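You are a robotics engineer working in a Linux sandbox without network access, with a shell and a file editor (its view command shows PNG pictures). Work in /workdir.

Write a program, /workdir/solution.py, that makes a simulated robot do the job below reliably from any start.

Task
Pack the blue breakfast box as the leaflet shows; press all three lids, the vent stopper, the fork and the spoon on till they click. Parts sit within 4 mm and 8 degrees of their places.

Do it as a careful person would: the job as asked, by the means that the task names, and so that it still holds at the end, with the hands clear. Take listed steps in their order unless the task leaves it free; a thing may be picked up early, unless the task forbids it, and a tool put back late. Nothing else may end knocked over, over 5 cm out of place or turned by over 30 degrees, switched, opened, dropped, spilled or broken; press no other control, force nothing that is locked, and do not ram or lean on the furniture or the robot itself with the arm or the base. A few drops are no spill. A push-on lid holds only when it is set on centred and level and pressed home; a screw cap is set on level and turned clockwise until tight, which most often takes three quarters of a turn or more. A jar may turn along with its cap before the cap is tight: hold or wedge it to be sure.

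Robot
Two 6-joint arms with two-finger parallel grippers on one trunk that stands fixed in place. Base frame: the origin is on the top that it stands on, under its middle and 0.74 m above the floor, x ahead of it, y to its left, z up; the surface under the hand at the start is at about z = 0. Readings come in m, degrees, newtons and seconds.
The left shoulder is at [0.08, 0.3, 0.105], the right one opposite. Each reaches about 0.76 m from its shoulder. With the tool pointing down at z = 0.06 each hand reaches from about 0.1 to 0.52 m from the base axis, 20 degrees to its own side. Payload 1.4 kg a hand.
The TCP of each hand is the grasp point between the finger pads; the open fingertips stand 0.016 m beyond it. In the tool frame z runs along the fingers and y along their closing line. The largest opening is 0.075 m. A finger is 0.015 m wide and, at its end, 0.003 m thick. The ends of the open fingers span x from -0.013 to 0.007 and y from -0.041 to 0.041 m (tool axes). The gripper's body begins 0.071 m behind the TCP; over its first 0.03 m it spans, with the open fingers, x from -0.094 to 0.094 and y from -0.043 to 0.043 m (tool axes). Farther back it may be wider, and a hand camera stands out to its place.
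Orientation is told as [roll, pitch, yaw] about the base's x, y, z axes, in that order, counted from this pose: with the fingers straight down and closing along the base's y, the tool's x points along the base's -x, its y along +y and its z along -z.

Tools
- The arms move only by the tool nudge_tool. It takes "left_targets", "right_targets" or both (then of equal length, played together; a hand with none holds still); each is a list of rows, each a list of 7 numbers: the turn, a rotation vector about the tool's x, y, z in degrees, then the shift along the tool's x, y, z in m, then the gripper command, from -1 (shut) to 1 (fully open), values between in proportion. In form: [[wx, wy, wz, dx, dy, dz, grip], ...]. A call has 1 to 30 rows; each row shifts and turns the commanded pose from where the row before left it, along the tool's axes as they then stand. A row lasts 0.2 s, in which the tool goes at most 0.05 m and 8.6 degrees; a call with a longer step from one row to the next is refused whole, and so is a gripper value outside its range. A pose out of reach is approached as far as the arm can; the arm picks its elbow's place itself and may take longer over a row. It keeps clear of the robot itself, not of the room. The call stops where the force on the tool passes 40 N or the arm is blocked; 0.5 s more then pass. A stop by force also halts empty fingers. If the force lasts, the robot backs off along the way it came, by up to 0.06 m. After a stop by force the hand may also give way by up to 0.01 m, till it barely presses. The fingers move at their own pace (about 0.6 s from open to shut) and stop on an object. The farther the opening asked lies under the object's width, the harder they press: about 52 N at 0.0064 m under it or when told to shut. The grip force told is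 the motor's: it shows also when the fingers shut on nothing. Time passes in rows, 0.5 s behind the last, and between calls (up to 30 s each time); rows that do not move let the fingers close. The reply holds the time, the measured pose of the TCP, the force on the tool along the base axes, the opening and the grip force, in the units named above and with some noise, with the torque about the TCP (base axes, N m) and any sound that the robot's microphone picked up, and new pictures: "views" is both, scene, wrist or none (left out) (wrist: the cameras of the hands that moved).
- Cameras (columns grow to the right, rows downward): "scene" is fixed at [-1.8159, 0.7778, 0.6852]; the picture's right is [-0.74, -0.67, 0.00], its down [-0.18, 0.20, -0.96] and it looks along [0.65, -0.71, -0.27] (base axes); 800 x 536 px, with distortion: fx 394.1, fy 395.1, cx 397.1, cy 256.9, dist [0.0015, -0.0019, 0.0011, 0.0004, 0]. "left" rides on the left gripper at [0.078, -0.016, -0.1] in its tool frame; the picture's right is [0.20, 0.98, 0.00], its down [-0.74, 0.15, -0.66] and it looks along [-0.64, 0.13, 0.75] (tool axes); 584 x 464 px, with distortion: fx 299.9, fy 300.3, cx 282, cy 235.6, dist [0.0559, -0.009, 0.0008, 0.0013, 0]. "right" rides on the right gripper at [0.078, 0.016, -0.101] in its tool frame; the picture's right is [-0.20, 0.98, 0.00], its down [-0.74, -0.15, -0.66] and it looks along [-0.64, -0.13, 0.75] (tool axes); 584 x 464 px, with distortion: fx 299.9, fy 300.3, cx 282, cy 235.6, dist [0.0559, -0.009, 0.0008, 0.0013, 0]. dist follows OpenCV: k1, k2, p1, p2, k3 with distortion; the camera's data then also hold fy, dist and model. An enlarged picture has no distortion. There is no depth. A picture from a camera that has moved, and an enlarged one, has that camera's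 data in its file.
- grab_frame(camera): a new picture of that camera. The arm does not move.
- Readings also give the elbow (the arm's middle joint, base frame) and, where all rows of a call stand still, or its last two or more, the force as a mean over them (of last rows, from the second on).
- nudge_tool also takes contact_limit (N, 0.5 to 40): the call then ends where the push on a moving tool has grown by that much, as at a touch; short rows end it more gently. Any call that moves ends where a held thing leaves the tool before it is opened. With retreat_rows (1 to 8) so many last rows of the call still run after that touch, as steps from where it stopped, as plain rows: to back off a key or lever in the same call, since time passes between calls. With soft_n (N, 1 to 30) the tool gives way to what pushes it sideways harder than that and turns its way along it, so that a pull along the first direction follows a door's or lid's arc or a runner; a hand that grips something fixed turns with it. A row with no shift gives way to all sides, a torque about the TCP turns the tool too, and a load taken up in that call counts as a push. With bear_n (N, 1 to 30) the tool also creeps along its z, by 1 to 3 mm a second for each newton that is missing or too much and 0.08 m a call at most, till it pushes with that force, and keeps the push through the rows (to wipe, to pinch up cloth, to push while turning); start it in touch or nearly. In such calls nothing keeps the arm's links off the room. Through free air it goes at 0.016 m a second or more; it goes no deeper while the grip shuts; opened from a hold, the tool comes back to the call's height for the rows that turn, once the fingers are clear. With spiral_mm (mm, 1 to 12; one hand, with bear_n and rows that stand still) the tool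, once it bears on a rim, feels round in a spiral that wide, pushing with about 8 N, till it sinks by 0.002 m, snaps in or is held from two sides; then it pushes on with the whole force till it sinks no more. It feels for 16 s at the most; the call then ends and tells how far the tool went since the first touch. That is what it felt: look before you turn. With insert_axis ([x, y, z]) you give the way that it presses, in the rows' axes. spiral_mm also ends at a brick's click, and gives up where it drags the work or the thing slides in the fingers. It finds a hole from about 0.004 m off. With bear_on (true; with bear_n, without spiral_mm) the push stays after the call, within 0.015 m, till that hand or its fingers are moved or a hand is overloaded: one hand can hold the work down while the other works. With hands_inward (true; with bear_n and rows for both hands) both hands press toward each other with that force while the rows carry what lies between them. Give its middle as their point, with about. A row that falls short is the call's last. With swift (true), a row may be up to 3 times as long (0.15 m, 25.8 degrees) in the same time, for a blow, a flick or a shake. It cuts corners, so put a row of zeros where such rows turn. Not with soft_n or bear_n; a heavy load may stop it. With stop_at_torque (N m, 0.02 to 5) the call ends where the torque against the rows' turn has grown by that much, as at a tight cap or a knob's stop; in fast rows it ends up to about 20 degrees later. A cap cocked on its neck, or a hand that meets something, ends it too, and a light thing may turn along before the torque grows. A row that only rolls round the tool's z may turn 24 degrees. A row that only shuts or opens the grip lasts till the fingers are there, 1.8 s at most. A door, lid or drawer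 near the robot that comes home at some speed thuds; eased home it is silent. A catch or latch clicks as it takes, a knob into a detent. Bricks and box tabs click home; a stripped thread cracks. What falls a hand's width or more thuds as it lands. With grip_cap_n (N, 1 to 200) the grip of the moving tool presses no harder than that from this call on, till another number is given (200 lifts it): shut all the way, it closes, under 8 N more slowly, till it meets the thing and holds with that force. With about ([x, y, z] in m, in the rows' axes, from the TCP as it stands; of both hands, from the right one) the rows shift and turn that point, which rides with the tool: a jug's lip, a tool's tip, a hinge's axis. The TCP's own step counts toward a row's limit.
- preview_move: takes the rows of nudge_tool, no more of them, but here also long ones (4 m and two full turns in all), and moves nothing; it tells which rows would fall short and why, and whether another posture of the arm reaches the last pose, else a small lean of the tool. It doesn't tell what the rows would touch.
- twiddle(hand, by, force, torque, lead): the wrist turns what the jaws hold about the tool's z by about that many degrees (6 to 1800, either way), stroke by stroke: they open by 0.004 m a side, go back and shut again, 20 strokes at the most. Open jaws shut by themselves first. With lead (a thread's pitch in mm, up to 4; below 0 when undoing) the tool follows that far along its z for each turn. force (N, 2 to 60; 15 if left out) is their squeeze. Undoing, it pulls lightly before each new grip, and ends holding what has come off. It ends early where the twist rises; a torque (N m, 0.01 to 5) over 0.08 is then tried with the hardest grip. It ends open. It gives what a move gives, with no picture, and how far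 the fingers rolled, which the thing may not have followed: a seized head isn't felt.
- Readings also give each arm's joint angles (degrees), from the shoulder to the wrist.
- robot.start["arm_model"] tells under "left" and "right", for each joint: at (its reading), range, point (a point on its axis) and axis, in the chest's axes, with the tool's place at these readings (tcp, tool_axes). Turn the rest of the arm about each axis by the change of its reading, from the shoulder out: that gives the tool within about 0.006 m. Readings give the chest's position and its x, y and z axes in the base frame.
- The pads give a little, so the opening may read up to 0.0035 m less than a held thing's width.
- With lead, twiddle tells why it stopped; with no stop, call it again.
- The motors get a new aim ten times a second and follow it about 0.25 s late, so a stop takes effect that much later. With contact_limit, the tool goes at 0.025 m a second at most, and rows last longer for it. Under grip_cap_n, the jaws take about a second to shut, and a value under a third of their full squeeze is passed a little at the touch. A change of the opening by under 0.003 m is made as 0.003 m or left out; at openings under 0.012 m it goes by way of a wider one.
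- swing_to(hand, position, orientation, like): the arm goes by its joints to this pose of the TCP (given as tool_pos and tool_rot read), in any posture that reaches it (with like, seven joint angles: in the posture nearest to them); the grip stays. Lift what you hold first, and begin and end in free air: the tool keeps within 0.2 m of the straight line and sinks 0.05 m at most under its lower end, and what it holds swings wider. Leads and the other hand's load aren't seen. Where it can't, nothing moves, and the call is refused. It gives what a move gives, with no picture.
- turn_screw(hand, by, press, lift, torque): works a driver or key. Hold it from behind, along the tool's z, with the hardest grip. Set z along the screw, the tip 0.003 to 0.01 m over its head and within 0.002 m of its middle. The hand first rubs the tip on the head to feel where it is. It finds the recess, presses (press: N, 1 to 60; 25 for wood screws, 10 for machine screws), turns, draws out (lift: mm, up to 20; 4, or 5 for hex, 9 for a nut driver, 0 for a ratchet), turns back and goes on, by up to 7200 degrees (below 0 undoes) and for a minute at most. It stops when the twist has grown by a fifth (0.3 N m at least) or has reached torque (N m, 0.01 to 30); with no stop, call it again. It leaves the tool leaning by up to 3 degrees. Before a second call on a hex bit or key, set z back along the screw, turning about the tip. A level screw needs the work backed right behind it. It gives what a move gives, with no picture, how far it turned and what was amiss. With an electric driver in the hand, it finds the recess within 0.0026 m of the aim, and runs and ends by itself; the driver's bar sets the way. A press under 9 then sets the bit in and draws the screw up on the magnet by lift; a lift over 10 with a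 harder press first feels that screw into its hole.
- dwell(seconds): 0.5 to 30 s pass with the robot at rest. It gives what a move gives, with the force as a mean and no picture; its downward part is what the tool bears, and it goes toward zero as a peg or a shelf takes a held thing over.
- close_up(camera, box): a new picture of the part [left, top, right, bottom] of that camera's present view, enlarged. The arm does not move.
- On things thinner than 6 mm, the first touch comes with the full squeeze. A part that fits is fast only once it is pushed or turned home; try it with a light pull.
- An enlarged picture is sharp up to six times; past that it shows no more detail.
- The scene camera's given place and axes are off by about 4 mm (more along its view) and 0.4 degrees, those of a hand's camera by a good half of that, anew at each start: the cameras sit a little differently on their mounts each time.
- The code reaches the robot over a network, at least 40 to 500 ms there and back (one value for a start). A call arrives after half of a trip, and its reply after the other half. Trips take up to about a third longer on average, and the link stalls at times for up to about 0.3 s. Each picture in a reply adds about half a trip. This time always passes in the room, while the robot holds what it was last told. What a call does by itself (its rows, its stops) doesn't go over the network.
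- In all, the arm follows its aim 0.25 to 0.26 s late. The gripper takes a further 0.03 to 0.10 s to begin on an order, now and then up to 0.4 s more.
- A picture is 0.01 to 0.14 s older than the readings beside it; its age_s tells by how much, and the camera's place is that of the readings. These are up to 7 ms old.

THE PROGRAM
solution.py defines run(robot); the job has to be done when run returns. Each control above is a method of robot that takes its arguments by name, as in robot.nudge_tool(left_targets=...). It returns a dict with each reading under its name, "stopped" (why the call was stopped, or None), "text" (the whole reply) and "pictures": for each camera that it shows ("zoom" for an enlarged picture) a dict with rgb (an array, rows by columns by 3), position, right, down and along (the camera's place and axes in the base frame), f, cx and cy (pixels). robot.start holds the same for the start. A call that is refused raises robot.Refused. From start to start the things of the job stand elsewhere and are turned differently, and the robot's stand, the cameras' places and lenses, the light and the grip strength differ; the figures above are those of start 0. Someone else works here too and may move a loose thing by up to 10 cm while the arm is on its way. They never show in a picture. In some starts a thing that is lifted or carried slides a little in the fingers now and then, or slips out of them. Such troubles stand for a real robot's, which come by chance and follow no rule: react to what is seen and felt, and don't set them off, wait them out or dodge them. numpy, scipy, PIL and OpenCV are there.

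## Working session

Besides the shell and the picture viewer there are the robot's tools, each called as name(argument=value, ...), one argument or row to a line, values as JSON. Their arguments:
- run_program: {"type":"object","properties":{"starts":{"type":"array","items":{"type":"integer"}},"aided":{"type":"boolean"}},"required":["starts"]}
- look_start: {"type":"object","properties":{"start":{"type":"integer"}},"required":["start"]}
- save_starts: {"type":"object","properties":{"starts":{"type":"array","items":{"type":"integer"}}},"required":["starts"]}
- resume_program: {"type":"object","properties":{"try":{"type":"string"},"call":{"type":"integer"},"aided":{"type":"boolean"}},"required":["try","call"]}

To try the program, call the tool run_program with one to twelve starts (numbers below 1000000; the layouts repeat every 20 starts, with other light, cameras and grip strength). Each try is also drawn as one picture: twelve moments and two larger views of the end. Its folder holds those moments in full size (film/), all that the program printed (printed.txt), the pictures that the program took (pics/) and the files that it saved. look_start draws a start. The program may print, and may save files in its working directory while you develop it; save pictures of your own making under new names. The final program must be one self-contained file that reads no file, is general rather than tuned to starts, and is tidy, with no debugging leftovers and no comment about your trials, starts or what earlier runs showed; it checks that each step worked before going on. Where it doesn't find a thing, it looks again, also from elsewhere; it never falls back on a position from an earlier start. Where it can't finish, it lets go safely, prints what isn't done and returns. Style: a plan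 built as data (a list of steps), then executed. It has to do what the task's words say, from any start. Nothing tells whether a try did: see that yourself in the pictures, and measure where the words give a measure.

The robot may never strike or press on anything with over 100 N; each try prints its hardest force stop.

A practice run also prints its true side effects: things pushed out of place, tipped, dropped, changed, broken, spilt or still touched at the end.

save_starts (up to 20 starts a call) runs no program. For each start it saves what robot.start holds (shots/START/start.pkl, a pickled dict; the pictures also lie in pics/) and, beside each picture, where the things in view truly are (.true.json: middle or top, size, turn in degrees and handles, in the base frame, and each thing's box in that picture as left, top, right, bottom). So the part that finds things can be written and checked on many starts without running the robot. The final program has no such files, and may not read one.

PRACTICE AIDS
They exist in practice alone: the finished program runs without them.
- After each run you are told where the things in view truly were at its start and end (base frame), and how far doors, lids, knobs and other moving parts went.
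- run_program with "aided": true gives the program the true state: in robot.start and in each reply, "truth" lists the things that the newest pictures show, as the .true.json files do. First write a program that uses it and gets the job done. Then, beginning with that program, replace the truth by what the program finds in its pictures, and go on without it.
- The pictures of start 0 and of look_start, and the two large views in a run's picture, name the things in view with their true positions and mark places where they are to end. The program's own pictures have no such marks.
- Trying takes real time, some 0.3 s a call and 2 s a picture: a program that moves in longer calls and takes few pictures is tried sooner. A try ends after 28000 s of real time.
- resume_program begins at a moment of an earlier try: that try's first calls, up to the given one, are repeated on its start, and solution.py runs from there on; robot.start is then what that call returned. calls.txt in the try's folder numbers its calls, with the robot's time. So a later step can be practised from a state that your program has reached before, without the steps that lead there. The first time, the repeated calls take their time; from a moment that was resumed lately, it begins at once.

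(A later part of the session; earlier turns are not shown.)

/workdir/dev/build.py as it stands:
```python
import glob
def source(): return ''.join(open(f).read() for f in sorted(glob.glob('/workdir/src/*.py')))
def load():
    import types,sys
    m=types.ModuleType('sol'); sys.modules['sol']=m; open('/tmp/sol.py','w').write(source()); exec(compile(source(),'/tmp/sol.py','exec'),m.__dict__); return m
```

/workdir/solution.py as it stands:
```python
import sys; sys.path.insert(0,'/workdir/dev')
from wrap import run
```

```bash
cd /workdir; cat src/j_skills.py | head -420
```

```text
# -------------------------------------------------------------------- skills

SURVEY = np.radians([(8, 16, 83, 79, -33, 97), (7, -33, 125, 79, -36, 90), (-30, -24, 127, 75, -36, 87),
                     (-86, -48, 129, 73, -40, 91), (-25, -45, 127, 69, 36, -98), (-14, 6, 80, 79, 39, -93),
                     (22, -6, 87, 80, 36, -85), (108, -47, 128, 66, 36, -100)])
PARK = np.radians([65, -3, 85, 84, 0, 0])
FIRM = np.r_[np.array([0.5, 3, 0.5]) * DEG, np.array([2, 0.7, 1.5]) * MM]
SLID = np.r_[np.array([0.7, 10, 0.7]) * DEG, np.array([6, 0.7, 6]) * MM]


def note(*words):
    pass


def corners(shape, T):
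    return apply(T, block(*zip(shape.low, shape.high)))


def stray(shape, T, seat):
    """How far a part at T is off its seat: the most that any of its corners is aside, and its height."""
    turned = inverse(seat) @ T
    off = corners(shape, turned) - corners(shape, np.eye(4)) if shape.radius > 0.035 else turned[None, :3, 3]
    return norm(off[:, :2]).max(), off[:, 2].mean()


class Packer:

    def __init__(self, robot):
        self.arms = [Arm(robot, hand) for hand in MIRROR]
        self.world = World(THINGS)

    def other(self, arm):
        return self.arms[arm is self.arms[0]]

    def obstacles(self, arm):
        return self.world.shapes(arm.held) + self.other(arm).shapes()

    def travel(self, arm, q, alone=True):
        """Moves an arm to a posture, as a rule after parking the other one."""
        if arm.margin(q) < -10 * DEG:
            raise Setback('a pose is out of reach')
        if alone:
            self.park(self.other(arm))
        if np.abs(q - arm.q).max() > 1 * DEG:
            stopped = arm.follow(arm.route(q, self.obstacles(arm)))
            if stopped:
                arm.rise(HOVER / 2)
                raise Setback(stopped)
        if alone and norm(arm.tool[:3, 3] - arm.model.tool(q)[:3, 3]) > 25 * MM:
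            raise Setback('the arm fell short')

    def park(self, arm):
        if np.abs(PARK * MIRROR[arm.hand] - arm.q).max() > 5 * DEG:
            self.travel(arm, PARK * MIRROR[arm.hand], alone=False)

    def survey(self):
        sets = []
        for arm in self.arms:
            sets.append([])
            for q in SURVEY * MIRROR[arm.hand]:
                arm.follow(np.linspace(arm.q, q, int(np.abs(q - arm.q).max() / 0.1) + 2)[1:])
                sets[-1].append(arm.look())
        calibrate(sets)
        self.world.fixtures = [(POLE, self.arms[0].model.foot)] + [
            (FOOT, arm.model.foot @ shift(*arm.model.chain.base[:2])) for arm in self.arms]
        self.world.survey(sum(sets, []))

    def vantages(self, arm, point, slant, distance, avoid=(), demerit=None):
        """Up to three postures from which the arm's camera sees the point at about this slant and distance, best first."""
        q, cameras = arm.stances
        away = cameras[:, :3, 3] - point
        local = -np.einsum('nji,nj->ni', cameras[:, :3, :3], away)
        aside = norm((local[:, :2] / local[:, 2:].clip(1e-3) - [0, -0.42]) / [0.3, 0.17])
        cost = (aside ** 4 + ((np.arccos(unit(away)[:, 2]) - slant) / (12 * DEG)) ** 2
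                + (3 * np.log(norm(away) / distance)) ** 2 + 0.5 * np.abs(q - arm.q).max(1))
        other = self.other(arm).shapes() + list(avoid)
        cost += 12 * ramp(cdist(cameras[:, :3, 3], [apply(T, shape.middle)[0] for shape, T in other]).min(1), 0.28, 0.15)
        best = np.argsort(cost)[:200 if demerit else 60]
        room = np.minimum(gaps(arm.skin(q[best], OPEN), self.world.shapes(), 0.05) + 0.03,
                          gaps(arm.skin(q[best], OPEN), other, 0.08, table=False))
        found = []
        for _, i in sorted((cost[i] + 40 * (0.08 - gap) + (demerit(cameras[i, :3, 3]) if demerit else 0), i)
                           for i, gap in zip(best, room) if gap > 0.05):
            if len(found) < 3 and all(norm(away[i] - away[j]) > 0.1 for j in found):
                found.append(i)
        return list(q[found])

    def guess(self, thing, slack=3.0):
        tilted = lean_of(thing.pose) > 2 * DEG and not thing.parent
        return Guess(thing.kind.shape, self.world.tint(thing, thing.pose), thing.pose, doubt(4 if tilted else 0.3, slack, slack, 1))

    def accept(self, thing, guess):
        """Takes a measured pose over if the fit was good; gives its match, or else 0."""
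        note('sight', thing.name, twist(shift(*-thing.middle) @ guess.pose @ inverse(thing.pose) @ shift(*thing.middle)), guess)
        good = merit(guess) > 0.3 and (guess.match > 0.55 or guess.shape.radius < 0.1)
        if good and thing.kind.shape.radius > 0.1:
            self.world.move(thing, guess.pose)
        elif good:
            thing.pose = guess.pose
        return good * guess.match

    def sight(self, thing, views, slacks=(3, 10)):
        """Measures a thing near where it should be, farther out if it fits badly there; gives 0 if it is not there."""
        guesses = []
        for slack in slacks:
            if not guesses or guesses[-1].match < 0.92:
                guesses.append(self.guess(thing, slack))
                fit(views, guesses[-1:], self.world.screens(thing), min(slack + 2, thing.kind.reach) * MM)
        return self.accept(thing, max(guesses, key=lambda guess: merit(guess) + 0.03 * (guess is guesses[0])))

    def examine(self, thing):
        """Looks at a part closely from several sides, to tell how it lies; tells whether it is there."""
        arm = min((arm for arm in self.arms if not arm.held), key=lambda arm: norm(arm.model.chain.base - thing.middle))
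        arm.opening, views, screens = OPEN, [], self.world.screens(thing)

        def demerit(eye):
            hidden = any(shape.hides(apply(inverse(T), eye)[0], apply(inverse(T), thing.middle), 5 * MM)[0] for shape, T in screens)
            return 10 * hidden + sum(8 * (unit(eye - thing.middle) @ unit(v.eye - thing.middle)) ** 6 for v in views)

        for _ in range(3):
            for q in self.vantages(arm, thing.middle, 45 * DEG, 0.22, demerit=demerit)[:1]:
                self.travel(arm, q)
                views.append(arm.look(corners(thing.kind.shape, thing.pose)))
        guess = self.world.orient(thing, views)
        if merit(guess) > 0.35:
            thing.pose, thing.doubtful = guess.pose, False
        return not thing.doubtful

    def find(self, thing):
        """Looks for a thing that is not where it was, from more and more places."""
        note('find', thing.name)
        views, refuted = [], []
        last = np.r_[(0.3, 0) if thing.pose is None else thing.middle[:2], 0.02]
        arms = sorted((arm for arm in self.arms if not arm.held), key=lambda arm: norm(arm.model.chain.base - last))
        rounds = [(arms[0], last)] + [(arm, None) for arm in arms] + [
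            (arm, np.array([x, y * MIRROR[arm.hand][0], 0.02])) for arm in arms for x, y in product((0.15, 0.4), (0.05, 0.45))]
        for arm, point in rounds:
            arm.opening = OPEN
            for q in SURVEY * MIRROR[arm.hand] if point is None else self.vantages(arm, point, 20 * DEG, 0.3):
                self.travel(arm, q)
                views.append(arm.look())
                before = [(t, t.pose) for t in self.world.family(thing)]
                while len(views) > 1 and self.world.search([thing], views, refuted):
                    note('found', thing.pose[:3, 3] * 1000, lean_of(thing.pose) / DEG)
                    thing.doubtful = len(before) == 1 and bool(thing.kind.grips[UPRIGHT])
                    if not thing.doubtful or self.examine(thing):
                        thing.lost = False
                        return
                    refuted.append(thing.middle)
                    thing.pose = before[0][1]
        raise DeadEnd(f'the {thing.name} is not to be seen')

    def allows(self, arm, T):
        """Asks the robot about a tool pose that is close to its own body."""
        if min(berth(arm, T)) > 0.2:
            return True
        self.park(self.other(arm))
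        return arm.allows(T)

    def plan(self, thing, goals, rise, failed, direct=True):
        planner = Planner(self.world, self.arms, thing, goals, rise)
        for carry in failed:
            planner.avoid(carry)
        carry = planner.choose(self.allows, direct)
        note('carry', thing.name, carry and (carry.arm.hand, round(float(carry.cost), 1), 'relay' * carry.relay, *(int(np.arccos(-(T @ carry.hold)[2, 2]) / DEG + 0.5) for T in (carry.start, carry.seat))))
        return carry

    def pick(self, carry, thing):
        """Closes in on a part, sighting it on the way, and grips it."""
        arm, box = carry.arm, self.world['box']
        marks = [thing.parent.base] if thing.parent else [thing]
        if not thing.parent and self.world.over_box(thing.middle) and not self.world['box lid'].parent:
            marks.insert(0, box)
        arm.opening, thing.pose = OPEN, carry.start
        top = max(apply(t.pose, t.kind.shape.corners)[:, 2].max() for t in [thing] + marks)
        clear = top - (thing.pose @ carry.hold @ TIPS)[2, 3] + 10 * MM
        hover = max(HOVER * ramp((thing.pose @ carry.hold)[2, 0], -0.8, -0.4), clear + 15 * MM)
        self.travel(arm, arm.model.joints(arm.above(thing.pose @ carry.hold, hover)))
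        for low in (False, True):
            view = arm.look()
            for mark in marks:
                if not self.sight(mark, [view]):
                    arm.rise(HOVER * low)
                    mark.lost = True
                    raise Setback(f'the {mark.name} is not where it was')
            arm.opening = arm.roomiest(thing.pose @ carry.hold, carry.width, self.world.shapes(thing))
            if not low:
                arm.plumb(shift(z=clear) @ thing.pose @ carry.hold, 8 * MM, grip_cap_n=thing.kind.squeeze)
        left = arm.lower(thing.pose @ carry.hold, clear - 6 * MM)
        note('down', left * 1000, twist(inverse(thing.pose @ carry.hold) @ arm.tool))
        if left > 4 * MM:
            arm.rise(HOVER)
            raise Setback(f'the fingers did not get round the {thing.name}')
        if not arm.clasp(thing.kind, thing.pose @ carry.hold, carry.width):
            arm.grip(max(arm.reading('width') + 5 * MM, carry.width + 2 * PLAY))
            arm.rise(HOVER)
            thing.lost, thing.parent = True, None
            raise Setback(f'the {thing.name} is not in the hand')
        arm.held, arm.in_hand, arm.gripped, thing.parent = thing, inverse(carry.hold), carry.width, None
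        arm.in_hand[[0, 2], 3] = (inverse(arm.tool) @ thing.pose)[[0, 2], 3]

    def let_go(self, arm, rise):
        thing, arm.held = arm.held, None
        thing.pose = arm.tool @ arm.in_hand
        arm.grip(arm.roomiest(arm.tool, arm.gripped, self.world.shapes(thing)))
        arm.rise(rise)

    def post_watcher(self, arm, T):
        """Puts the other hand's camera where it sees the held part from a new side, with the tool at T."""
        watcher, shape = self.other(arm), arm.held.kind.shape
        points = apply(T @ arm.in_hand, shape.points[::1 + len(shape.points) // 60])
        middle, hand = points.mean(0), hand_shapes(T, arm.gripped) + [(BRACKET, T)]
        own = unit((T @ arm.model.mount)[:3, 3] - middle)

        def demerit(eye):
            hidden = np.any([part.hides(apply(inverse(at), eye)[0], apply(inverse(at), points), 3 * MM * (part is PALM)) for part, at in hand], axis=0)
            return 8 * hidden.mean() + 4 * (unit(eye - middle) @ own).clip(0) ** 4

        for q in self.vantages(watcher, middle, (40 if shape is BOX_LID else 55) * DEG, 0.38, arm.shapes(arm.model.joints(T)), demerit)[:1]:
            watcher.opening = OPEN
            self.travel(watcher, q, alone=False)
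            return watcher

    def watch(self, watcher, mark, *others):
        """The watcher's view, set right by a mark whose pose is known; None if the mark does not show."""
        holder = self.other(watcher)
        view = watcher.look(np.vstack([corners(t.kind.shape, t.pose) for t in (mark, *others)]))
        view.load = [(shape, T) for shape, T in holder.shapes() if shape is not holder.held.kind.shape]
        fits = []
        for aside in (0, 8 * MM, -8 * MM):
            if all(guess.match < 0.85 for guess, _ in fits):
                guess, moved = self.guess(mark, 0.1), copy(view)
                guess.doubt /= 5
                moved.place(view.camera @ shift(y=aside))
                fit([moved], [guess], self.world.screens(mark), (8 if aside else 15) * MM, [moved])
                fits.append((guess, moved))
        guess, moved = max(fits, key=lambda pair: merit(pair[0]))
        note('watcher', mark.name, twist(shift(*-mark.middle) @ moved.camera @ inverse(view.camera) @ shift(*mark.middle)), *[g for g, _ in fits])
        return moved if guess.match > 0.55 and merit(guess) > 0.4 else None

    def peek(self, arm, base, watcher):
        """Draws the held part away for a moment; gives the pose of what it hid, as seen from the watcher."""
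        q = arm.q
        self.travel(arm, arm.lifted(q, 0.7), alone=False)
        view = watcher and self.watch(watcher, base)
        base.lost = not view
        if base.lost:
            raise Setback(f'the {base.name} is not where it was')
        self.travel(arm, q, alone=False)
        return inverse(view.camera) @ base.pose

    def measure_held(self, arm, views, others, free):
        """Fits the held part, along with other guesses; a part that is not free is taken to be in the hand as it was."""
        thing, tool = arm.held, views[0].tool
        screens = [(shape, T) for shape, T in self.world.screens(thing) if all(shape is not g.shape for g in others)]
        shape = sandwich(round(arm.reading('width') / MM + 0.5)) if thing.kind.shape is SANDWICH else thing.kind.shape
        held = Guess(shape, self.world.tint(thing, thing.pose), tool @ arm.in_hand, FIRM if free else FIRM / 5, tool)
        fit(views, others + [held], screens, (5 if free else 3) * MM, views[1:])
        note('held', thing.name, twist(inverse(tool) @ held.pose @ inverse(arm.in_hand)), held)
        if free and held.match < 0.85:
            slides = [Guess(held.shape, held.colour, tool @ shift(z=z * MM) @ spin(1, angle * DEG) @ arm.in_hand, SLID, tool)
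                      for z, angle in product((3, 10), (-10, 0, 10))]
            for slid in slides:
                fit(views, [slid], screens + [(g.shape, g.pose) for g in others], 6 * MM)
            held = max([held] + slides, key=lambda guess: merit(guess) + 0.1 * (guess is held))
            note('slid?', twist(inverse(tool) @ held.pose @ inverse(arm.in_hand)), held)
        if merit(held) > 0.35:
            thing.pose, arm.in_hand = held.pose, inverse(tool) @ held.pose

    def line_up(self, arm, parent, watcher, hidden, free):
        """Measures the held part and what it goes to, with both cameras; tells whether that is still there.

        hidden is the pose from peek, if the part hides what it goes to.
        """
        thing, base, views = arm.held, parent.base, [arm.look()]
        if hidden is None:
            self.sight(base, views)
            views += filter(None, [watcher and self.watch(watcher, base, thing)])
            fixed = self.guess(base)
            self.measure_held(arm, views, [fixed], free)
            base.lost = not self.accept(base, fixed)
        else:
            self.measure_held(arm, views, [], free)
            views += filter(None, [self.watch(watcher, thing)])
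            if len(views) > 1:
                self.measure_held(arm, views, [], False)
                self.world.move(base, views[1].camera @ hidden)
        if free and parent is not base and not base.lost:
            self.sight(parent, views, [1])
            note('onto', ('truth', parent, parent.pose, self.world['box']))
        note('at', ('truth', thing, thing.pose, self.world['box']))
        return not base.lost

    def put(self, carry, step):
        """Brings the held part over its seat, lowers it, presses it home if it clicks, and lets go; tells whether it went in."""
        arm, thing, parent = carry.arm, carry.arm.held, self.world[step.into]
        clear, meet, seat = step.clear * MM, step.meet * MM, inverse(parent.pose) @ carry.seat

        def above(height=0):
            return shift(z=height) @ parent.pose @ seat @ inverse(arm.in_hand)

        def look(free):
            if not self.line_up(arm, parent, watcher, hidden, free):
                arm.rise(clear + 30 * MM - arm.height_over(above()))
                raise Setback(f'the {parent.base.name} is not where it was')

        self.travel(arm, arm.model.joints(above(clear + 15 * MM)))
        watcher = self.post_watcher(arm, above(meet))
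        arm.grip(arm.opening)
        arm.snapped = False
        for _ in range(3):
            hidden = self.peek(arm, parent, watcher) if thing.kind.shape is BOX_LID else None
            look(True)
            arm.lower(above(meet + 9 * MM), clear - meet - 6 * MM)
            look(meet > 0)
            arm.lower(above(), meet + 6 * MM, meet + 3 * MM)
            self.line_up(arm, parent, watcher, hidden, False)
            parent.base.lost = False
            aside, high = stray(thing.kind.shape, thing.pose, parent.pose @ seat)
            note('down', aside * 1000, high * 1000, arm.height_over(above()) * 1000)
            if step.clicks and not arm.snapped and aside < 2.5 * MM and high < meet + 2.5 * MM:
                arm.press()
                note('pressed', arm.snapped, twist(inverse(above()) @ arm.tool))
            if arm.snapped if step.clicks else aside < 4 * MM and high < 3.5 * MM:
                self.let_go(arm, clear + 10 * MM)
                thing.join(parent, step.pose)
                return True
            arm.rise(clear + 15 * MM - high)
        return False

    def set_down(self, carry):
        arm, thing = carry.arm, carry.arm.held
        self.travel(arm, arm.model.joints(arm.above(carry.seat @ inverse(arm.in_hand), HOVER * 0.75)))
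        arm.lower(carry.seat @ inverse(arm.in_hand), 5 * MM)
        self.let_go(arm, HOVER)
        thing.pose, thing.doubtful = carry.seat, lean_of(carry.start) > 30 * DEG

    def inspect(self, thing):
        """Looks down on a part that was put in, until it matches well; gives the seat nearest to it."""
        base, sightings = thing.base, []
        arm = min(self.arms, key=lambda arm: norm(arm.model.chain.base - thing.middle) + norm(arm.tool[:3, 3] - thing.middle) / 4)
        self.park(self.other(arm))
        arm.opening = OPEN
        for q in self.vantages(arm, thing.middle, 5 * DEG, 0.23):
            self.travel(arm, q)
            views = [arm.look()]
            if not self.sight(base, views):
                continue
            if base is thing:
                return thing.pose
            seat = min(alike(thing.kind, base.pose @ thing.seat), key=lambda T: norm(rotvec(inverse(T) @ thing.pose)))
            thing.pose = shift(*(thing.pose - seat)[:2, 3]) @ seat
            if match := self.sight(thing, views):
                note('seated', twist(inverse(seat) @ thing.pose), ('truth', thing, thing.pose, self.world['box']))
                sightings.append((match, inverse(base.pose) @ thing.pose, inverse(base.pose) @ seat))
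                if match > 0.85:
                    break
        if not sightings:
            thing.lost, thing.parent = True, None
            raise Setback(f'the {thing.name} is not in its place')
        thing.pose, seat = base.pose @ max(sightings, key=lambda sighting: sighting[0])[1:]
        return seat

    def adjust(self, thing, seat, failed):
        """Takes a part that is a little off its seat and shifts it there; tells whether there was room for that."""
        carry = self.plan(thing, alike(thing.kind, seat), HOVER, failed)
        if not carry:
            return False
        arm, parent = carry.arm, thing.parent
        offset = inverse(thing.pose) @ seat
        offset = shift(*offset[:2, 3]) @ spin(2, yaw_of(offset) * bool(thing.kind.period))
        offset = inverse(carry.start) @ thing.pose @ offset @ inverse(thing.pose) @ carry.start
        self.pick(carry, thing)
        goal = thing.pose @ offset @ inverse(arm.in_hand)
        arm.rise(4 * MM)
        arm.lower(goal, 2.5 * MM)
        self.let_go(arm, HOVER)
        thing.parent = parent
        return True

    def in_place(self, step, failed):
        """Whether a part that was put in is where it belongs; if not, it is shifted there."""
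        thing = self.world[step.part]
        seat = self.inspect(thing)
        off = twist(inverse(seat) @ thing.pose)
        aside, askew = norm(off[3:5]), abs(off[2]) * bool(thing.kind.period)
        if aside < step.play * MM and askew < 4 * DEG:
            return True
        if not step.loose:
            thing.parent = None
        elif not self.adjust(thing, seat, failed):
            if aside < 4 * MM and askew < 8 * DEG:
                return True
            raise DeadEnd(f'there is no room to shift the {thing.name}')
        return False

    def do(self, step):
        """Carries out a step, trying again after setbacks."""
        thing, parent = self.world[step.part], self.world[step.into]
        failed, refused = [], False
        for _ in range(16):
            carry = None
            try:
                for other in self.world.things.values():
                    if other.lost:
                        self.find(other)
                held = any(arm.held for arm in self.arms)
                goals, rise = alike(thing.kind, parent.pose @ step.pose), (step.clear + 15) * MM
                aside, high = min(stray(thing.kind.shape, thing.pose, goal) for goal in goals)
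                if step.loose and not step.clicks and not held and aside < 10 * MM and abs(high) < 3 * MM:
                    thing.join(parent, step.pose)
                if thing.parent:
                    if self.in_place(step, failed):
                        return
                    continue
                if thing.doubtful and not held and not self.examine(thing):
                    thing.lost = True
                    continue
```

```bash
cd /workdir; sed -n 420,460p src/j_skills.py; cat src/k_plan.py; cat src/d_parts.py
```

```text
                    continue
                carry = refused and held and self.plan(thing, goals, rise, failed, False) or self.plan(thing, goals, rise, failed)
                if not carry:
                    raise DeadEnd(f'no hand can take the {thing.name} to its place')
                if not held:
                    self.pick(carry, thing)
                    if thing.kind.shut:
                        carry.arm.rise(14 * MM, 0.7 * MM)
                    carry.arm.rise(HOVER - 14 * MM * bool(thing.kind.shut))
                if carry.relay:
                    self.set_down(carry)
                    thing.doubtful |= refused
                refused = not carry.relay and not self.put(carry, step)
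            except Setback as setback:
                note('setback', setback)
                if carry and not thing.lost and not carry.arm.held:
                    failed.append(carry)
        raise DeadEnd(f'the {thing.name} does not go into its place')

    def finish(self):
        """Lays down what a hand still holds, and takes the hands away."""
        for arm in sorted(self.arms, key=lambda arm: not arm.held):
            try:
                if arm.held:
                    carry = self.plan(arm.held, arm.held.pose[None], HOVER, [], False)
                    if carry:
                        self.set_down(carry)
                    else:
                        arm.lower(shift(z=-arm.height_over(np.eye(4))) @ arm.tool)
                        self.let_go(arm, HOVER)
                self.park(arm)
            except Setback as setback:
                print(f'The {arm.hand} arm could not be put away: {setback}.')


# ---------------------------------------------------------------------- plan

@dataclass
class Step:
    """Seats a part in another; the seat is x, y, z in mm and a turn in degrees.

    clear, meet: how far above its seat it is clear of everything, and first meets what takes it, in mm.
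    play: how far aside it may be seen afterwards, in mm.
    loose: whether it can be shifted about afterwards.
    """
    part: str
    into: str
    seat: tuple
    clear: float
    meet: float
    play: float
    loose: bool = False
    clicks: bool = False

    @property
    def pose(self):
        return shift(*np.array(self.seat[:3]) * MM) @ spin(2, self.seat[3] * DEG)


THINGS = [
    ('leaflet', 'leaflet', 'white'), ('one board', 'board', 'grey'), ('other board', 'board', 'grey'),
    ('box', 'box', 'blue'), ('box lid', 'box lid', 'pale'),
    ('long divider', 'long divider', 'pale'), ('short divider', 'short divider', 'pale'),
    ('first sandwich', 'sandwich', 'toast'), ('second sandwich', 'sandwich', 'toast'),
    ('red pot', 'pot', 'red'), ('red pot lid', 'pot lid', 'red'),
    ('green pot', 'pot', 'green'), ('green pot lid', 'pot lid', 'green'),
    ('stopper', 'stopper', 'orange'), ('fork', 'fork', 'orange'), ('spoon', 'spoon', 'orange'),
]

FILLING = [
    Step('long divider', 'box', (20.1, 0, 4, 0), 52, 50, 3.5),
    Step('short divider', 'box', (57.5, 0, 4, 90), 52, 50, 3.5),
    Step('red pot', 'box', (58, -30.5, 4, 0), 52, 0, 2.9, loose=True),
    Step('green pot', 'box', (58, 30.5, 4, 0), 52, 0, 2.9, loose=True),
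    Step('red pot lid', 'red pot', (0, 0, 28, 0), 25, 8, 2.3, loose=True, clicks=True),
    Step('green pot lid', 'green pot', (0, 0, 28, 0), 25, 8, 2.3, loose=True, clicks=True),
    Step('first sandwich', 'box', (-37.5, -27, 5, 0), 51, 0, 2.5, loose=True),
    Step('second sandwich', 'box', (-37.5, 27, 5, 0), 51, 0, 2.5, loose=True),
]
# A step whose part is already in only checks it, and shifts it back if need be.
LAST_LOOK = [replace(step, play=3) for step in FILLING[4:7]]
CLOSING = [
    Step('box lid', 'box', (0, 0, 48.3, 0), 15, 9, 5, clicks=True),
    Step('stopper', 'box lid', (74, 0, 6, 0), 25, 5, 5, clicks=True),
    Step('fork', 'box lid', (0, -43, 15, 0), 20, 7, 5, clicks=True),
    Step('spoon', 'box lid', (0, 43, 15, 0), 20, 7, 5, clicks=True),
]
PLAN = FILLING + LAST_LOOK + CLOSING


def run(robot):
    packer, left = Packer(robot), list(PLAN)
    try:
        packer.survey()
        while left:
            packer.do(left[0])
            left.pop(0)
    except DeadEnd as reason:
        parts = [step.part for step in left if step is left[0] or not packer.world[step.part].parent]
        print(f'Stopped, as {reason}. Not done:', ', '.join(dict.fromkeys(parts)))
    packer.finish()


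def slab(length, width, radius, low, high, steps=4):
    return prism(ring(length, width, radius, 0, steps=steps), low, high)


def plate(length):
    """A divider's plate, with its chamfered corners."""
    side = ((length / 2 - 2, 0), (length / 2, 2), (length / 2, 43.6), (length / 2 - 2, 45.6))
    return np.array([(x, sign * y, z) for x in (-1.5, 1.5) for sign in (1, -1) for y, z in side])


@cache
def sandwich(width):
    return Shape([np.vstack([slab(96.8, width, 5, 1.5, 29.5, 2), slab(93.8, width - 3, 4, 0, 31, 2)])], smooth=True)


def mirrored(*solids):
    """The solids and their mirror images in y."""
    return [np.array(solid, float) * [1, side, 1] for solid in solids for side in (1, -1)]


def cuts(*levels):
    """A finger's solids from its (z, back, thickness) levels."""
    faces = [block((back, 7), (0, thickness), [z]) for z, back, thickness in levels]
    return [np.vstack(pair) for pair in zip(faces, faces[1:])]


FINGER = cuts((16, -6, 3), (-15, -33, 8.5), (-38, -54, 20), (-44, -76, 24), (-60, -98, 36), (-85, -98, 45))
FINGERS = [Shape([solid * [1, side, 1] for solid in FINGER]) for side in (1, -1)]
PALM = Shape([block((-92, 10), (-60, 60), (-100, -65))], spacing=8)
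BRACKET = Shape([block((-75, 98), (-43, 43), (-125, -85)), block((-80, -5), (-38, 38), (-205, -125))], spacing=10)
LINK = Shape([lathe((80, 0), (80, 130), steps=8)], spacing=50)
TIP = np.vstack([block((-5.6, 5.55), (37.5, 40.25), [14.75]), block((-27.6, 5.8), (37.6, 44.5), [-10.25])])
FINGERTIPS = Shape(mirrored(TIP), spacing=1.0, keep=lambda a, b: max(a[2], b[2]) > 0)


def hand_shapes(tool, opening):
    return [(FINGERS[0], tool @ shift(y=opening / 2)), (FINGERS[1], tool @ shift(y=-opening / 2)), (PALM, tool)]


BOX = Shape([block((-93, 93), (-59, 59), (0, 4)), block((93.2, 95.6), (-56, 56), (0, 56)),
             block((-95.6, -93.2), (-56, 56), (0, 56)), block((89.5, 94), (-5.5, 5.5), (0, 52)),
             *mirrored(block((-90, 90), (59.2, 61.6), (0, 56)), block((14.5, 25.5), (55.5, 60), (0, 52)),
                       *(prism([(88 * s, 59.2), (90 * s, 61.6), (95.6 * s, 56), (93.2 * s, 54)], 0, 56) for s in (1, -1)))],
            outline=[slab(191.2, 123.2, 8, 14, 56)], loops=[ring(186.4, 118.4, 5.6, 56)], spacing=4,
            keep=lambda a, b: max(a[2], b[2]) > 50)
LONG_DIVIDER = Shape([plate(116), *mirrored(block((0, 5.5), (2, 5), (0, 45)))], outline=[plate(116)])
SHORT_DIVIDER = Shape([plate(70)])
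POT = Shape([lathe((38.2, 0), (42.1, 2), (42.3, 35.8))], loops=[oval(38, 38, 35.8)])
POT_LID = Shape([lathe((48.3, 0), (48.3, 9.5), (47.8, 10.1), (46.8, 10.3))], loops=[oval(43.5, 43.5, 0)])
SANDWICH = sandwich(43.3)
FORK_PRINT = np.array([(-68.5, -3.3), (19, -3.3), (35.2, -12.2), (42, -12.2), (42, 12.2), (35.2, 12.2), (19, 3.3), (-68.5, 3.3)])
LID_PLATE = slab(199.1, 131.3, 8.5, 0, 11.1)
BOX_LID = Shape([LID_PLATE, bar((-30, 30), (-6, 6), (10, 31), 1),
                 *mirrored(*(block((x - 3, x + 3), (33.7, 52.3), (11, 22)) for x in (-57, 12)))], outline=[LID_PLATE],
                loops=[oval(48.8, 29.6, 11.1, 43.9, 43), np.c_[FORK_PRINT - [0, 43], [11.1] * 8], oval(8.8, 8.8, 11.1, 74, steps=12)])
STOPPER = Shape([lathe((18.4, 5), (18.4, 15), (17.2, 16.4), (14.4, 17)), lathe((8, 0), (8, 5), steps=12)], spacing=1.5)
STEM = bar((-68.5, 20), (-6, 6), (0, 9), 0.8)
FORK = Shape([STEM, prism(np.vstack(mirrored([(19, 5, 0), (35.5, 12.2, 0), (68.5, 11, 0)])), 2.5, 6.5)],
             smooth=True, spacing=2.5, keep=lambda a, b: min(a[0], b[0]) < 60)
SPOON = Shape([STEM, np.vstack([oval(48.5, 30, 8.5, 44), oval(48.5, 30, 7, 44), oval(29, 18, 2, 44)])], smooth=True, spacing=2.5)
BOARD = Shape([slab(300, 300, 15, 0, 10)], spacing=8, smooth=True)
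LEAFLET = Shape([np.vstack([block((-96.5, 96.5), (-210, 210), [0]), block((44, 50), (-210, 210), [265])])], spacing=10)
HOLDER = Shape([block((-9, 9), (-5, 5), (0, 16))])
RAIL = Shape([block((-3, 3), (-32, 32), (-8, 0))])
POLE = Shape([lathe((120, 0), (120, 90), steps=12), lathe((90, 0), (90, 600), steps=12)], spacing=20)
FOOT = Shape([block((-45, 45), (-105, 105), (0, 22)), block((-45, 45), (-45, 45), (0, 120))], spacing=10)


UPRIGHT, ON_SIDE, ON_BACK, OVER = (0, 0, 0), (0, 90, 0), (0, -90, 0), (180, 0, 0)


@dataclass(eq=False)
class Kind:
    """What things of one kind have in common; lengths in mm and angles in degrees.

    period: the turn after which it is the same, in rad (0 if round).
    floor, level: the usual height of its underside, and the height over that at which it is looked for.
    grips: for each way that it can lie: where the fingertips go, the turn of their closing line from y, and the width there.
    squeeze: the grip's most force in N.
    shut: for a soft thing, the opening that the fingers are shut to.
    lean: how far it may lean.
    reach: how far from a first guess its edges are looked for.
    marks: pairs of points that differ in lightness unless it is half a turn off.
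    stands: the fixtures that it rests in at first.
    rolls: how far the closing line may slope.
    sure: the match below which it is looked at more closely.
    """
    shape: Shape
    period: float
    floor: float
    level: float
    grips: dict = field(default_factory=lambda: {UPRIGHT: []})
    squeeze: float = 200
    shut: float = 0
    lean: float = 0.3
    reach: float = 12
    marks: tuple = ()
    stands: tuple = ()
    rolls: tuple = (0,)
    sure: float = 0.5

    @cached_property
    def rests(self):
        """Its poses on a floor, upright first."""
        rests = [turn(np.radians(side)) @ shift(z=-self.shape.middle[2]) for side in self.grips]
        return [shift(z=-apply(T, self.shape.corners)[:, 2].min()) @ T for T in rests]

    @property
    def stable(self):
        """Whether it stands on its own."""
        return np.ptp(self.shape.corners, axis=0)[:2].min() > 10 * MM

    def period_at(self, rest):
        return self.period if abs(rest[2, 2]) > 0.5 else WHOLE

    def rest_of(self, T):
        """The number of the rest that is nearest to a pose."""
        ups = np.array([rest[2, :3] for rest in self.rests])
        return int((ups @ T[2, :3] if self.period else -np.abs(np.arccos(ups[:, 2]) - lean_of(T))).argmax())


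def round_grips(width, upright, lying, over, along=0):
    """Grips across a round thing, from the height of the fingertips for each way that it lies."""
    return {UPRIGHT: [((0, 0, upright), 0, width)], ON_SIDE: [((along, 0, lying), 0, width)], OVER: [((0, 0, over), 0, width)]}


def streak(start, end, aside):
    """Points along a line, each paired with one beside it."""
    line = np.linspace(start, end, 8)
    return np.stack([line, line + aside], axis=1) * MM


HALF, WHOLE = np.pi, 2 * np.pi
SLOTS = [streak((91, 0, 25), (91, 0, 50), (0, aside, 0)) for aside in (14, -14)] + [
    streak((20, y, 25), (20, y, 50), (aside, 0, 0)) for y in (-57, 57) for aside in (14, -14)]
RIBS = [streak((3.5, y, 45), (5, y, 45), (0, 4 * y, 0)) for y in (-3.5, 3.5)]
PRINTS = [streak((30, 43, 11), (58, 43, 11), (0, -21, 0)), streak((72, 0, 11), (76, 0, 11), (0, 12, 0))]
CUTLERY_GRIPS = {UPRIGHT: [((-20, 0, z), 0, 12) for z in (0, 3)]}
RAILS = [(RAIL, shift(x * MM)) for x in (-55, 15)]
KINDS = {
    'leaflet': Kind(LEAFLET, HALF, 0, 0, reach=25),
    'board': Kind(BOARD, HALF / 2, 0, 10),
    'box': Kind(BOX, WHOLE, 0, 40, marks=SLOTS),
    'long divider': Kind(LONG_DIVIDER, WHOLE, 10, 45, {UPRIGHT: [((0, y, 31), 90, 3) for y in (-22, 22)]}, reach=3, marks=RIBS,
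                         stands=[(HOLDER, shift(y=y * MM)) for y in (-35, 35)]),
    'short divider': Kind(SHORT_DIVIDER, HALF, 10, 45, {UPRIGHT: [((0, y, 31), 90, 3) for y in (0, -10, 10)]}, reach=3,
                          stands=[(HOLDER, shift(y=y * MM)) for y in (-21, 21)]),
    'pot': Kind(POT, 0, 5, 20, round_grips(41, 23, 16, 20), 10, lean=8, sure=0.85),
    'pot lid': Kind(POT_LID, 0, 5, 7, round_grips(48, 3.5, 19, 3.5), lean=8, sure=0.8),
    'sandwich': Kind(SANDWICH, HALF, 5, 25, {UPRIGHT: [((x, 0, 21), 0, 43) for x in (0, -10, 10)]}, 2, 38, lean=8,
                     rolls=(0, -8, 8, -16, 16)),
    'box lid': Kind(BOX_LID, WHOLE, 8, 10, {UPRIGHT: [((0, 0, 15), 0, 12)]}, lean=4, marks=PRINTS),
    'stopper': Kind(STOPPER, 0, 2, 12, round_grips(18, 8, 4.5, 4, 2.5), lean=8, reach=8, sure=1),
    'fork': Kind(FORK, WHOLE, 18, 5, CUTLERY_GRIPS, lean=1, stands=RAILS),
    'spoon': Kind(SPOON, WHOLE, 18, 5, CUTLERY_GRIPS, lean=1, stands=RAILS),
}
```

resume_program(
  try="057_start86",
  call=344,
  aided=true,
)

```text
start 86: the program ran to its end; ended at 839 s after 47 calls; force stops 0; side effects: none; picture: runs/062_start86/film.png
truly, at the start (base frame, m): blue breakfast box middle [0.286, 0.203, 0.028], turned -90.0 degrees; long divider middle [0.354, 0.378, 0.033], turned -90.0 degrees; short divider middle [0.209, 0.38, 0.033], turned 0.0 degrees; green dip pot middle [0.101, 0.532, 0.018], turned 6.0 degrees; red dip pot middle [0.184, 0.545, 0.028], turned -90.0 degrees; toasted sandwich middle [0.461, 0.559, 0.023], turned 127.0 degrees; toasted sandwich middle [0.358, 0.567, 0.026], turned -105.0 degrees; green pot lid middle [0.264, 0.46, 0.015], turned -90.0 degrees; red pot lid middle [0.397, 0.431, 0.015], turned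 -2.0 degrees; box lid middle [0.391, -0.117, 0.026], turned 167.0 degrees; orange vent stopper middle [0.096, 0.022, 0.009], turned -165.0 degrees; orange fork middle [0.172, -0.039, 0.023], turned -93.0 degrees; orange spoon middle [0.231, -0.042, 0.023], turned -93.0 degrees; napkin middle [0.276, -0.37, 0.024], its own corners [[0.283, -0.385, 0.001], [0.339, -0.451, 0.005], [0.352, -0.379, 0.031], [0.157, -0.283, 0.003]], 23% lying open; grey packing board middle [0.294, 0.485, 0.013], turned -90.0 degrees; black packing board middle [0.279, -0.091, 0.009], turned -93.0 degrees
truly, at the end (base frame, m): blue breakfast box middle [0.286, 0.203, 0.028], turned -90.0 degrees; long divider middle [0.286, 0.181, 0.027], turned -90.0 degrees; short divider middle [0.286, 0.146, 0.027], turned -90.0 degrees; green dip pot middle [0.317, 0.145, 0.022], turned -10.0 degrees; red dip pot middle [0.256, 0.145, 0.022], turned 150.0 degrees; toasted sandwich middle [0.313, 0.241, 0.02], turned 91.0 degrees; toasted sandwich middle [0.259, 0.24, 0.02], turned 90.0 degrees; green pot lid middle [0.317, 0.145, 0.037], turned 152.0 degrees; red pot lid middle [0.256, 0.145, 0.037], turned -63.0 degrees; box lid middle [0.391, -0.117, 0.026], turned 167.0 degrees; orange vent stopper middle [0.096, 0.022, 0.009], turned -165.0 degrees; orange fork middle [0.172, -0.039, 0.023], turned -93.0 degrees; orange spoon middle [0.231, -0.042, 0.023], turned -93.0 degrees; grey packing board middle [0.294, 0.486, 0.013], turned -90.0 degrees; napkin middle [0.276, -0.37, 0.024], its own corners [[0.283, -0.385, 0.001], [0.339, -0.451, 0.005], [0.352, -0.379, 0.031], [0.157, -0.283, 0.003]], 23% lying open
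```

```bash
cd /workdir; ./lg runs/062_start86 2>/dev/null | tail -30 | cut -c1-200; cat dev/wrap.py; cat dev/final.py
```

```text
"""Runs the built program with a log."""
import os; os.environ['OMP_NUM_THREADS']=os.environ['OPENBLAS_NUM_THREADS']='1'
import sys,time,traceback,pickle,numpy as np,cv2
cv2.setNumThreads(1)
import build,rec
np.set_printoptions(precision=1,suppress=True,linewidth=200)
NAMES={'box':'breakfast box','first sandwich':'sandwich','second sandwich':'sandwich','red pot':'red dip pot','green pot':'green dip pot','stopper':'vent stopper'}
def consts(S):
    out={n:v for n,v in vars(S).items() if isinstance(v,S.Shape)}; out.update({'K'+n:k for n,k in S.KINDS.items()}); return out
def dump(S,packer,robot,name):
    ids={id(v):n for n,v in consts(S).items()}; ids[id(robot)]='robot'
    class P(pickle.Pickler):
        def persistent_id(s,o):
            if isinstance(o,S.View): return 'none'
            if isinstance(o,dict) and 'pictures' in o: return 'reply'
            return ids.get(id(o))
    P(open(name,'wb')).dump(packer)
def undump(S,robot,name):
    c=consts(S); c.update(robot=robot,none=None,reply=robot.start)
    class U(pickle.Unpickler):
        def persistent_load(s,n): return c[n]
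    return U(open(name,'rb')).load()
def hook(S,robot,f,states=True):
    U=np.r_[[S.DEG]*3,[S.MM]*3]
    def fmt(w):
        if isinstance(w,S.Guess): return 'm%.2f s%.0f'%(w.match,w.seen*1000)
        if isinstance(w,np.ndarray) and w.shape==(6,): return '['+' '.join('%.1f'%x for x in w/U)+']'
        if isinstance(w,float): return '%.3g'%w
        if isinstance(w,tuple) and w and w[0]=='truth': return versus(*w[1:])
        return str(w)
    def true(thing,T):
        c=[t for t in robot.truth or [] if t['name'].endswith(NAMES.get(thing.name,thing.name))]
        return min(c,key=lambda t:S.norm(np.array(t['centre'])-T[:3,3])) if c else None
    def versus(thing,T,box):
        M=T@S.shift(*thing.kind.shape.middle); e=S.inverse(box.pose)@M; per=thing.kind.period
        out='est(%.1f %.1f %.1f %.1f)'%(*e[:3,3]*1000,S.wrap(S.yaw_of(e),per/1.999)/S.DEG if per else 0)
        a,b=true(thing,M),true(box,box.pose)
        if a and b:
            y=b['yaw']*S.DEG; y+=np.pi*(abs(S.wrap(y-S.yaw_of(box.pose)))>2)
            p=S.apply(S.inverse(S.shift(*b['centre'])@S.shift(z=-0.028)@S.spin(2,y)),np.array(a['centre']))[0]*1000
            out+=' true(%.1f %.1f %.1f %.0f t%.0f)'%(*p,S.wrap(a['yaw']-b['yaw'],90) if per else 0,a['tilt'])
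        return out
    def note(*w): print('#%d/%d'%(robot.n,robot.npic),*map(fmt,w),file=f,flush=True)
    S.note=note; send=S.Arm.send
    def logged(arm,rows,**o):
        r=send(arm,rows,**o); R=arm.reply; extra={k:v for k,v in R.items() if k not in('text','pictures','stopped','t','truth','stops so far') and not k.startswith(('left_','right_','chest','stopped in')) and 'joints allow' not in k and 'head pan' not in k}
        print('   .%d %s n%d'%(robot.n,arm.hand[0],len(rows)),' '.join('%s=%s'%(k[:4],v) for k,v in o.items() if k not in('touching','insert_axis')),np.array(arm.reading('tool_pos'))*1000,'F',np.array(arm.reading('ft_force')).round(),'w%.1f g%.0f'%(arm.reading('width')*1000,arm.reading('gripper_force')),(r or '').replace('stopped in ','').replace('the force on the tool ','')[:70],str(extra or '')[:300],file=f,flush=True)
        return r
    S.Arm.send=logged
    do=S.Packer.do
    def saved(packer,step):
        note('STEP',step.part)
        if states: dump(S,(packer,S.PLAN.index(step)),robot,'state_%d.pkl'%robot.n)
        return do(packer,step)
    S.Packer.do=saved
def run(robot):
    S=build.load(); open('source.py','w').write(build.source()); robot=rec.Rec(robot); f=open('log.txt','w'); hook(S,robot,f)
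    try:
        if robot.start['t']>1:
            def off(l):
                r=next(c[2] for c in rec.load('/workdir/runs/'+l[0])[1][:int(l[1])][::-1] if c[0]=='nudge_tool'); return sum(np.abs(np.subtract(r[k],robot.start[k])).sum() for k in ('left_tool_pos','right_tool_pos'))+abs(r['t']-robot.start['t'])*1e-3
            l=min((l.split() for l in open('/workdir/dev/resume.txt') if l.strip()),key=off); print(l,file=f)
            packer,i=undump(S,robot,'/workdir/runs/%s/state_%s.pkl'%(l[0],l[1]))
            if not hasattr(packer.world,'clutter'):
                W=packer.world; unknown=W.table*(1-W.bare)*(sum(S.footprint(*item) for item in W.shapes())==0); W.clutter=cv2.dilate(cv2.morphologyEx(unknown.astype(np.float32),cv2.MORPH_OPEN,np.ones((15,15))),np.ones((9,9)))
            S.PLAN[:]=S.PLAN[i:i+int(l[2])]; packer.survey=lambda:None
            S.Packer.__new__=staticmethod(lambda *a:packer); S.Packer.__init__=lambda *a:None; S.Packer.survey=lambda s:None; del packer.survey
        S.run(robot)
    except Exception: traceback.print_exc(file=f); f.flush(); print(traceback.format_exc()[-300:])
"""Writes the standalone program (no notes)."""
import re,sys,ast,build
s=build.source()
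s=s.replace("def note(*words):\n    pass\n\n\n","")
s=''.join(l for l in s.splitlines(True) if not re.match(r'\s*note\(',l) and '# dev' not in l)
assert 'note' not in s
ast.parse(s)
open(sys.argv[1] if len(sys.argv)>1 else '/workdir/solution.py','w').write(s)
print(len(s.splitlines()),'lines')
```

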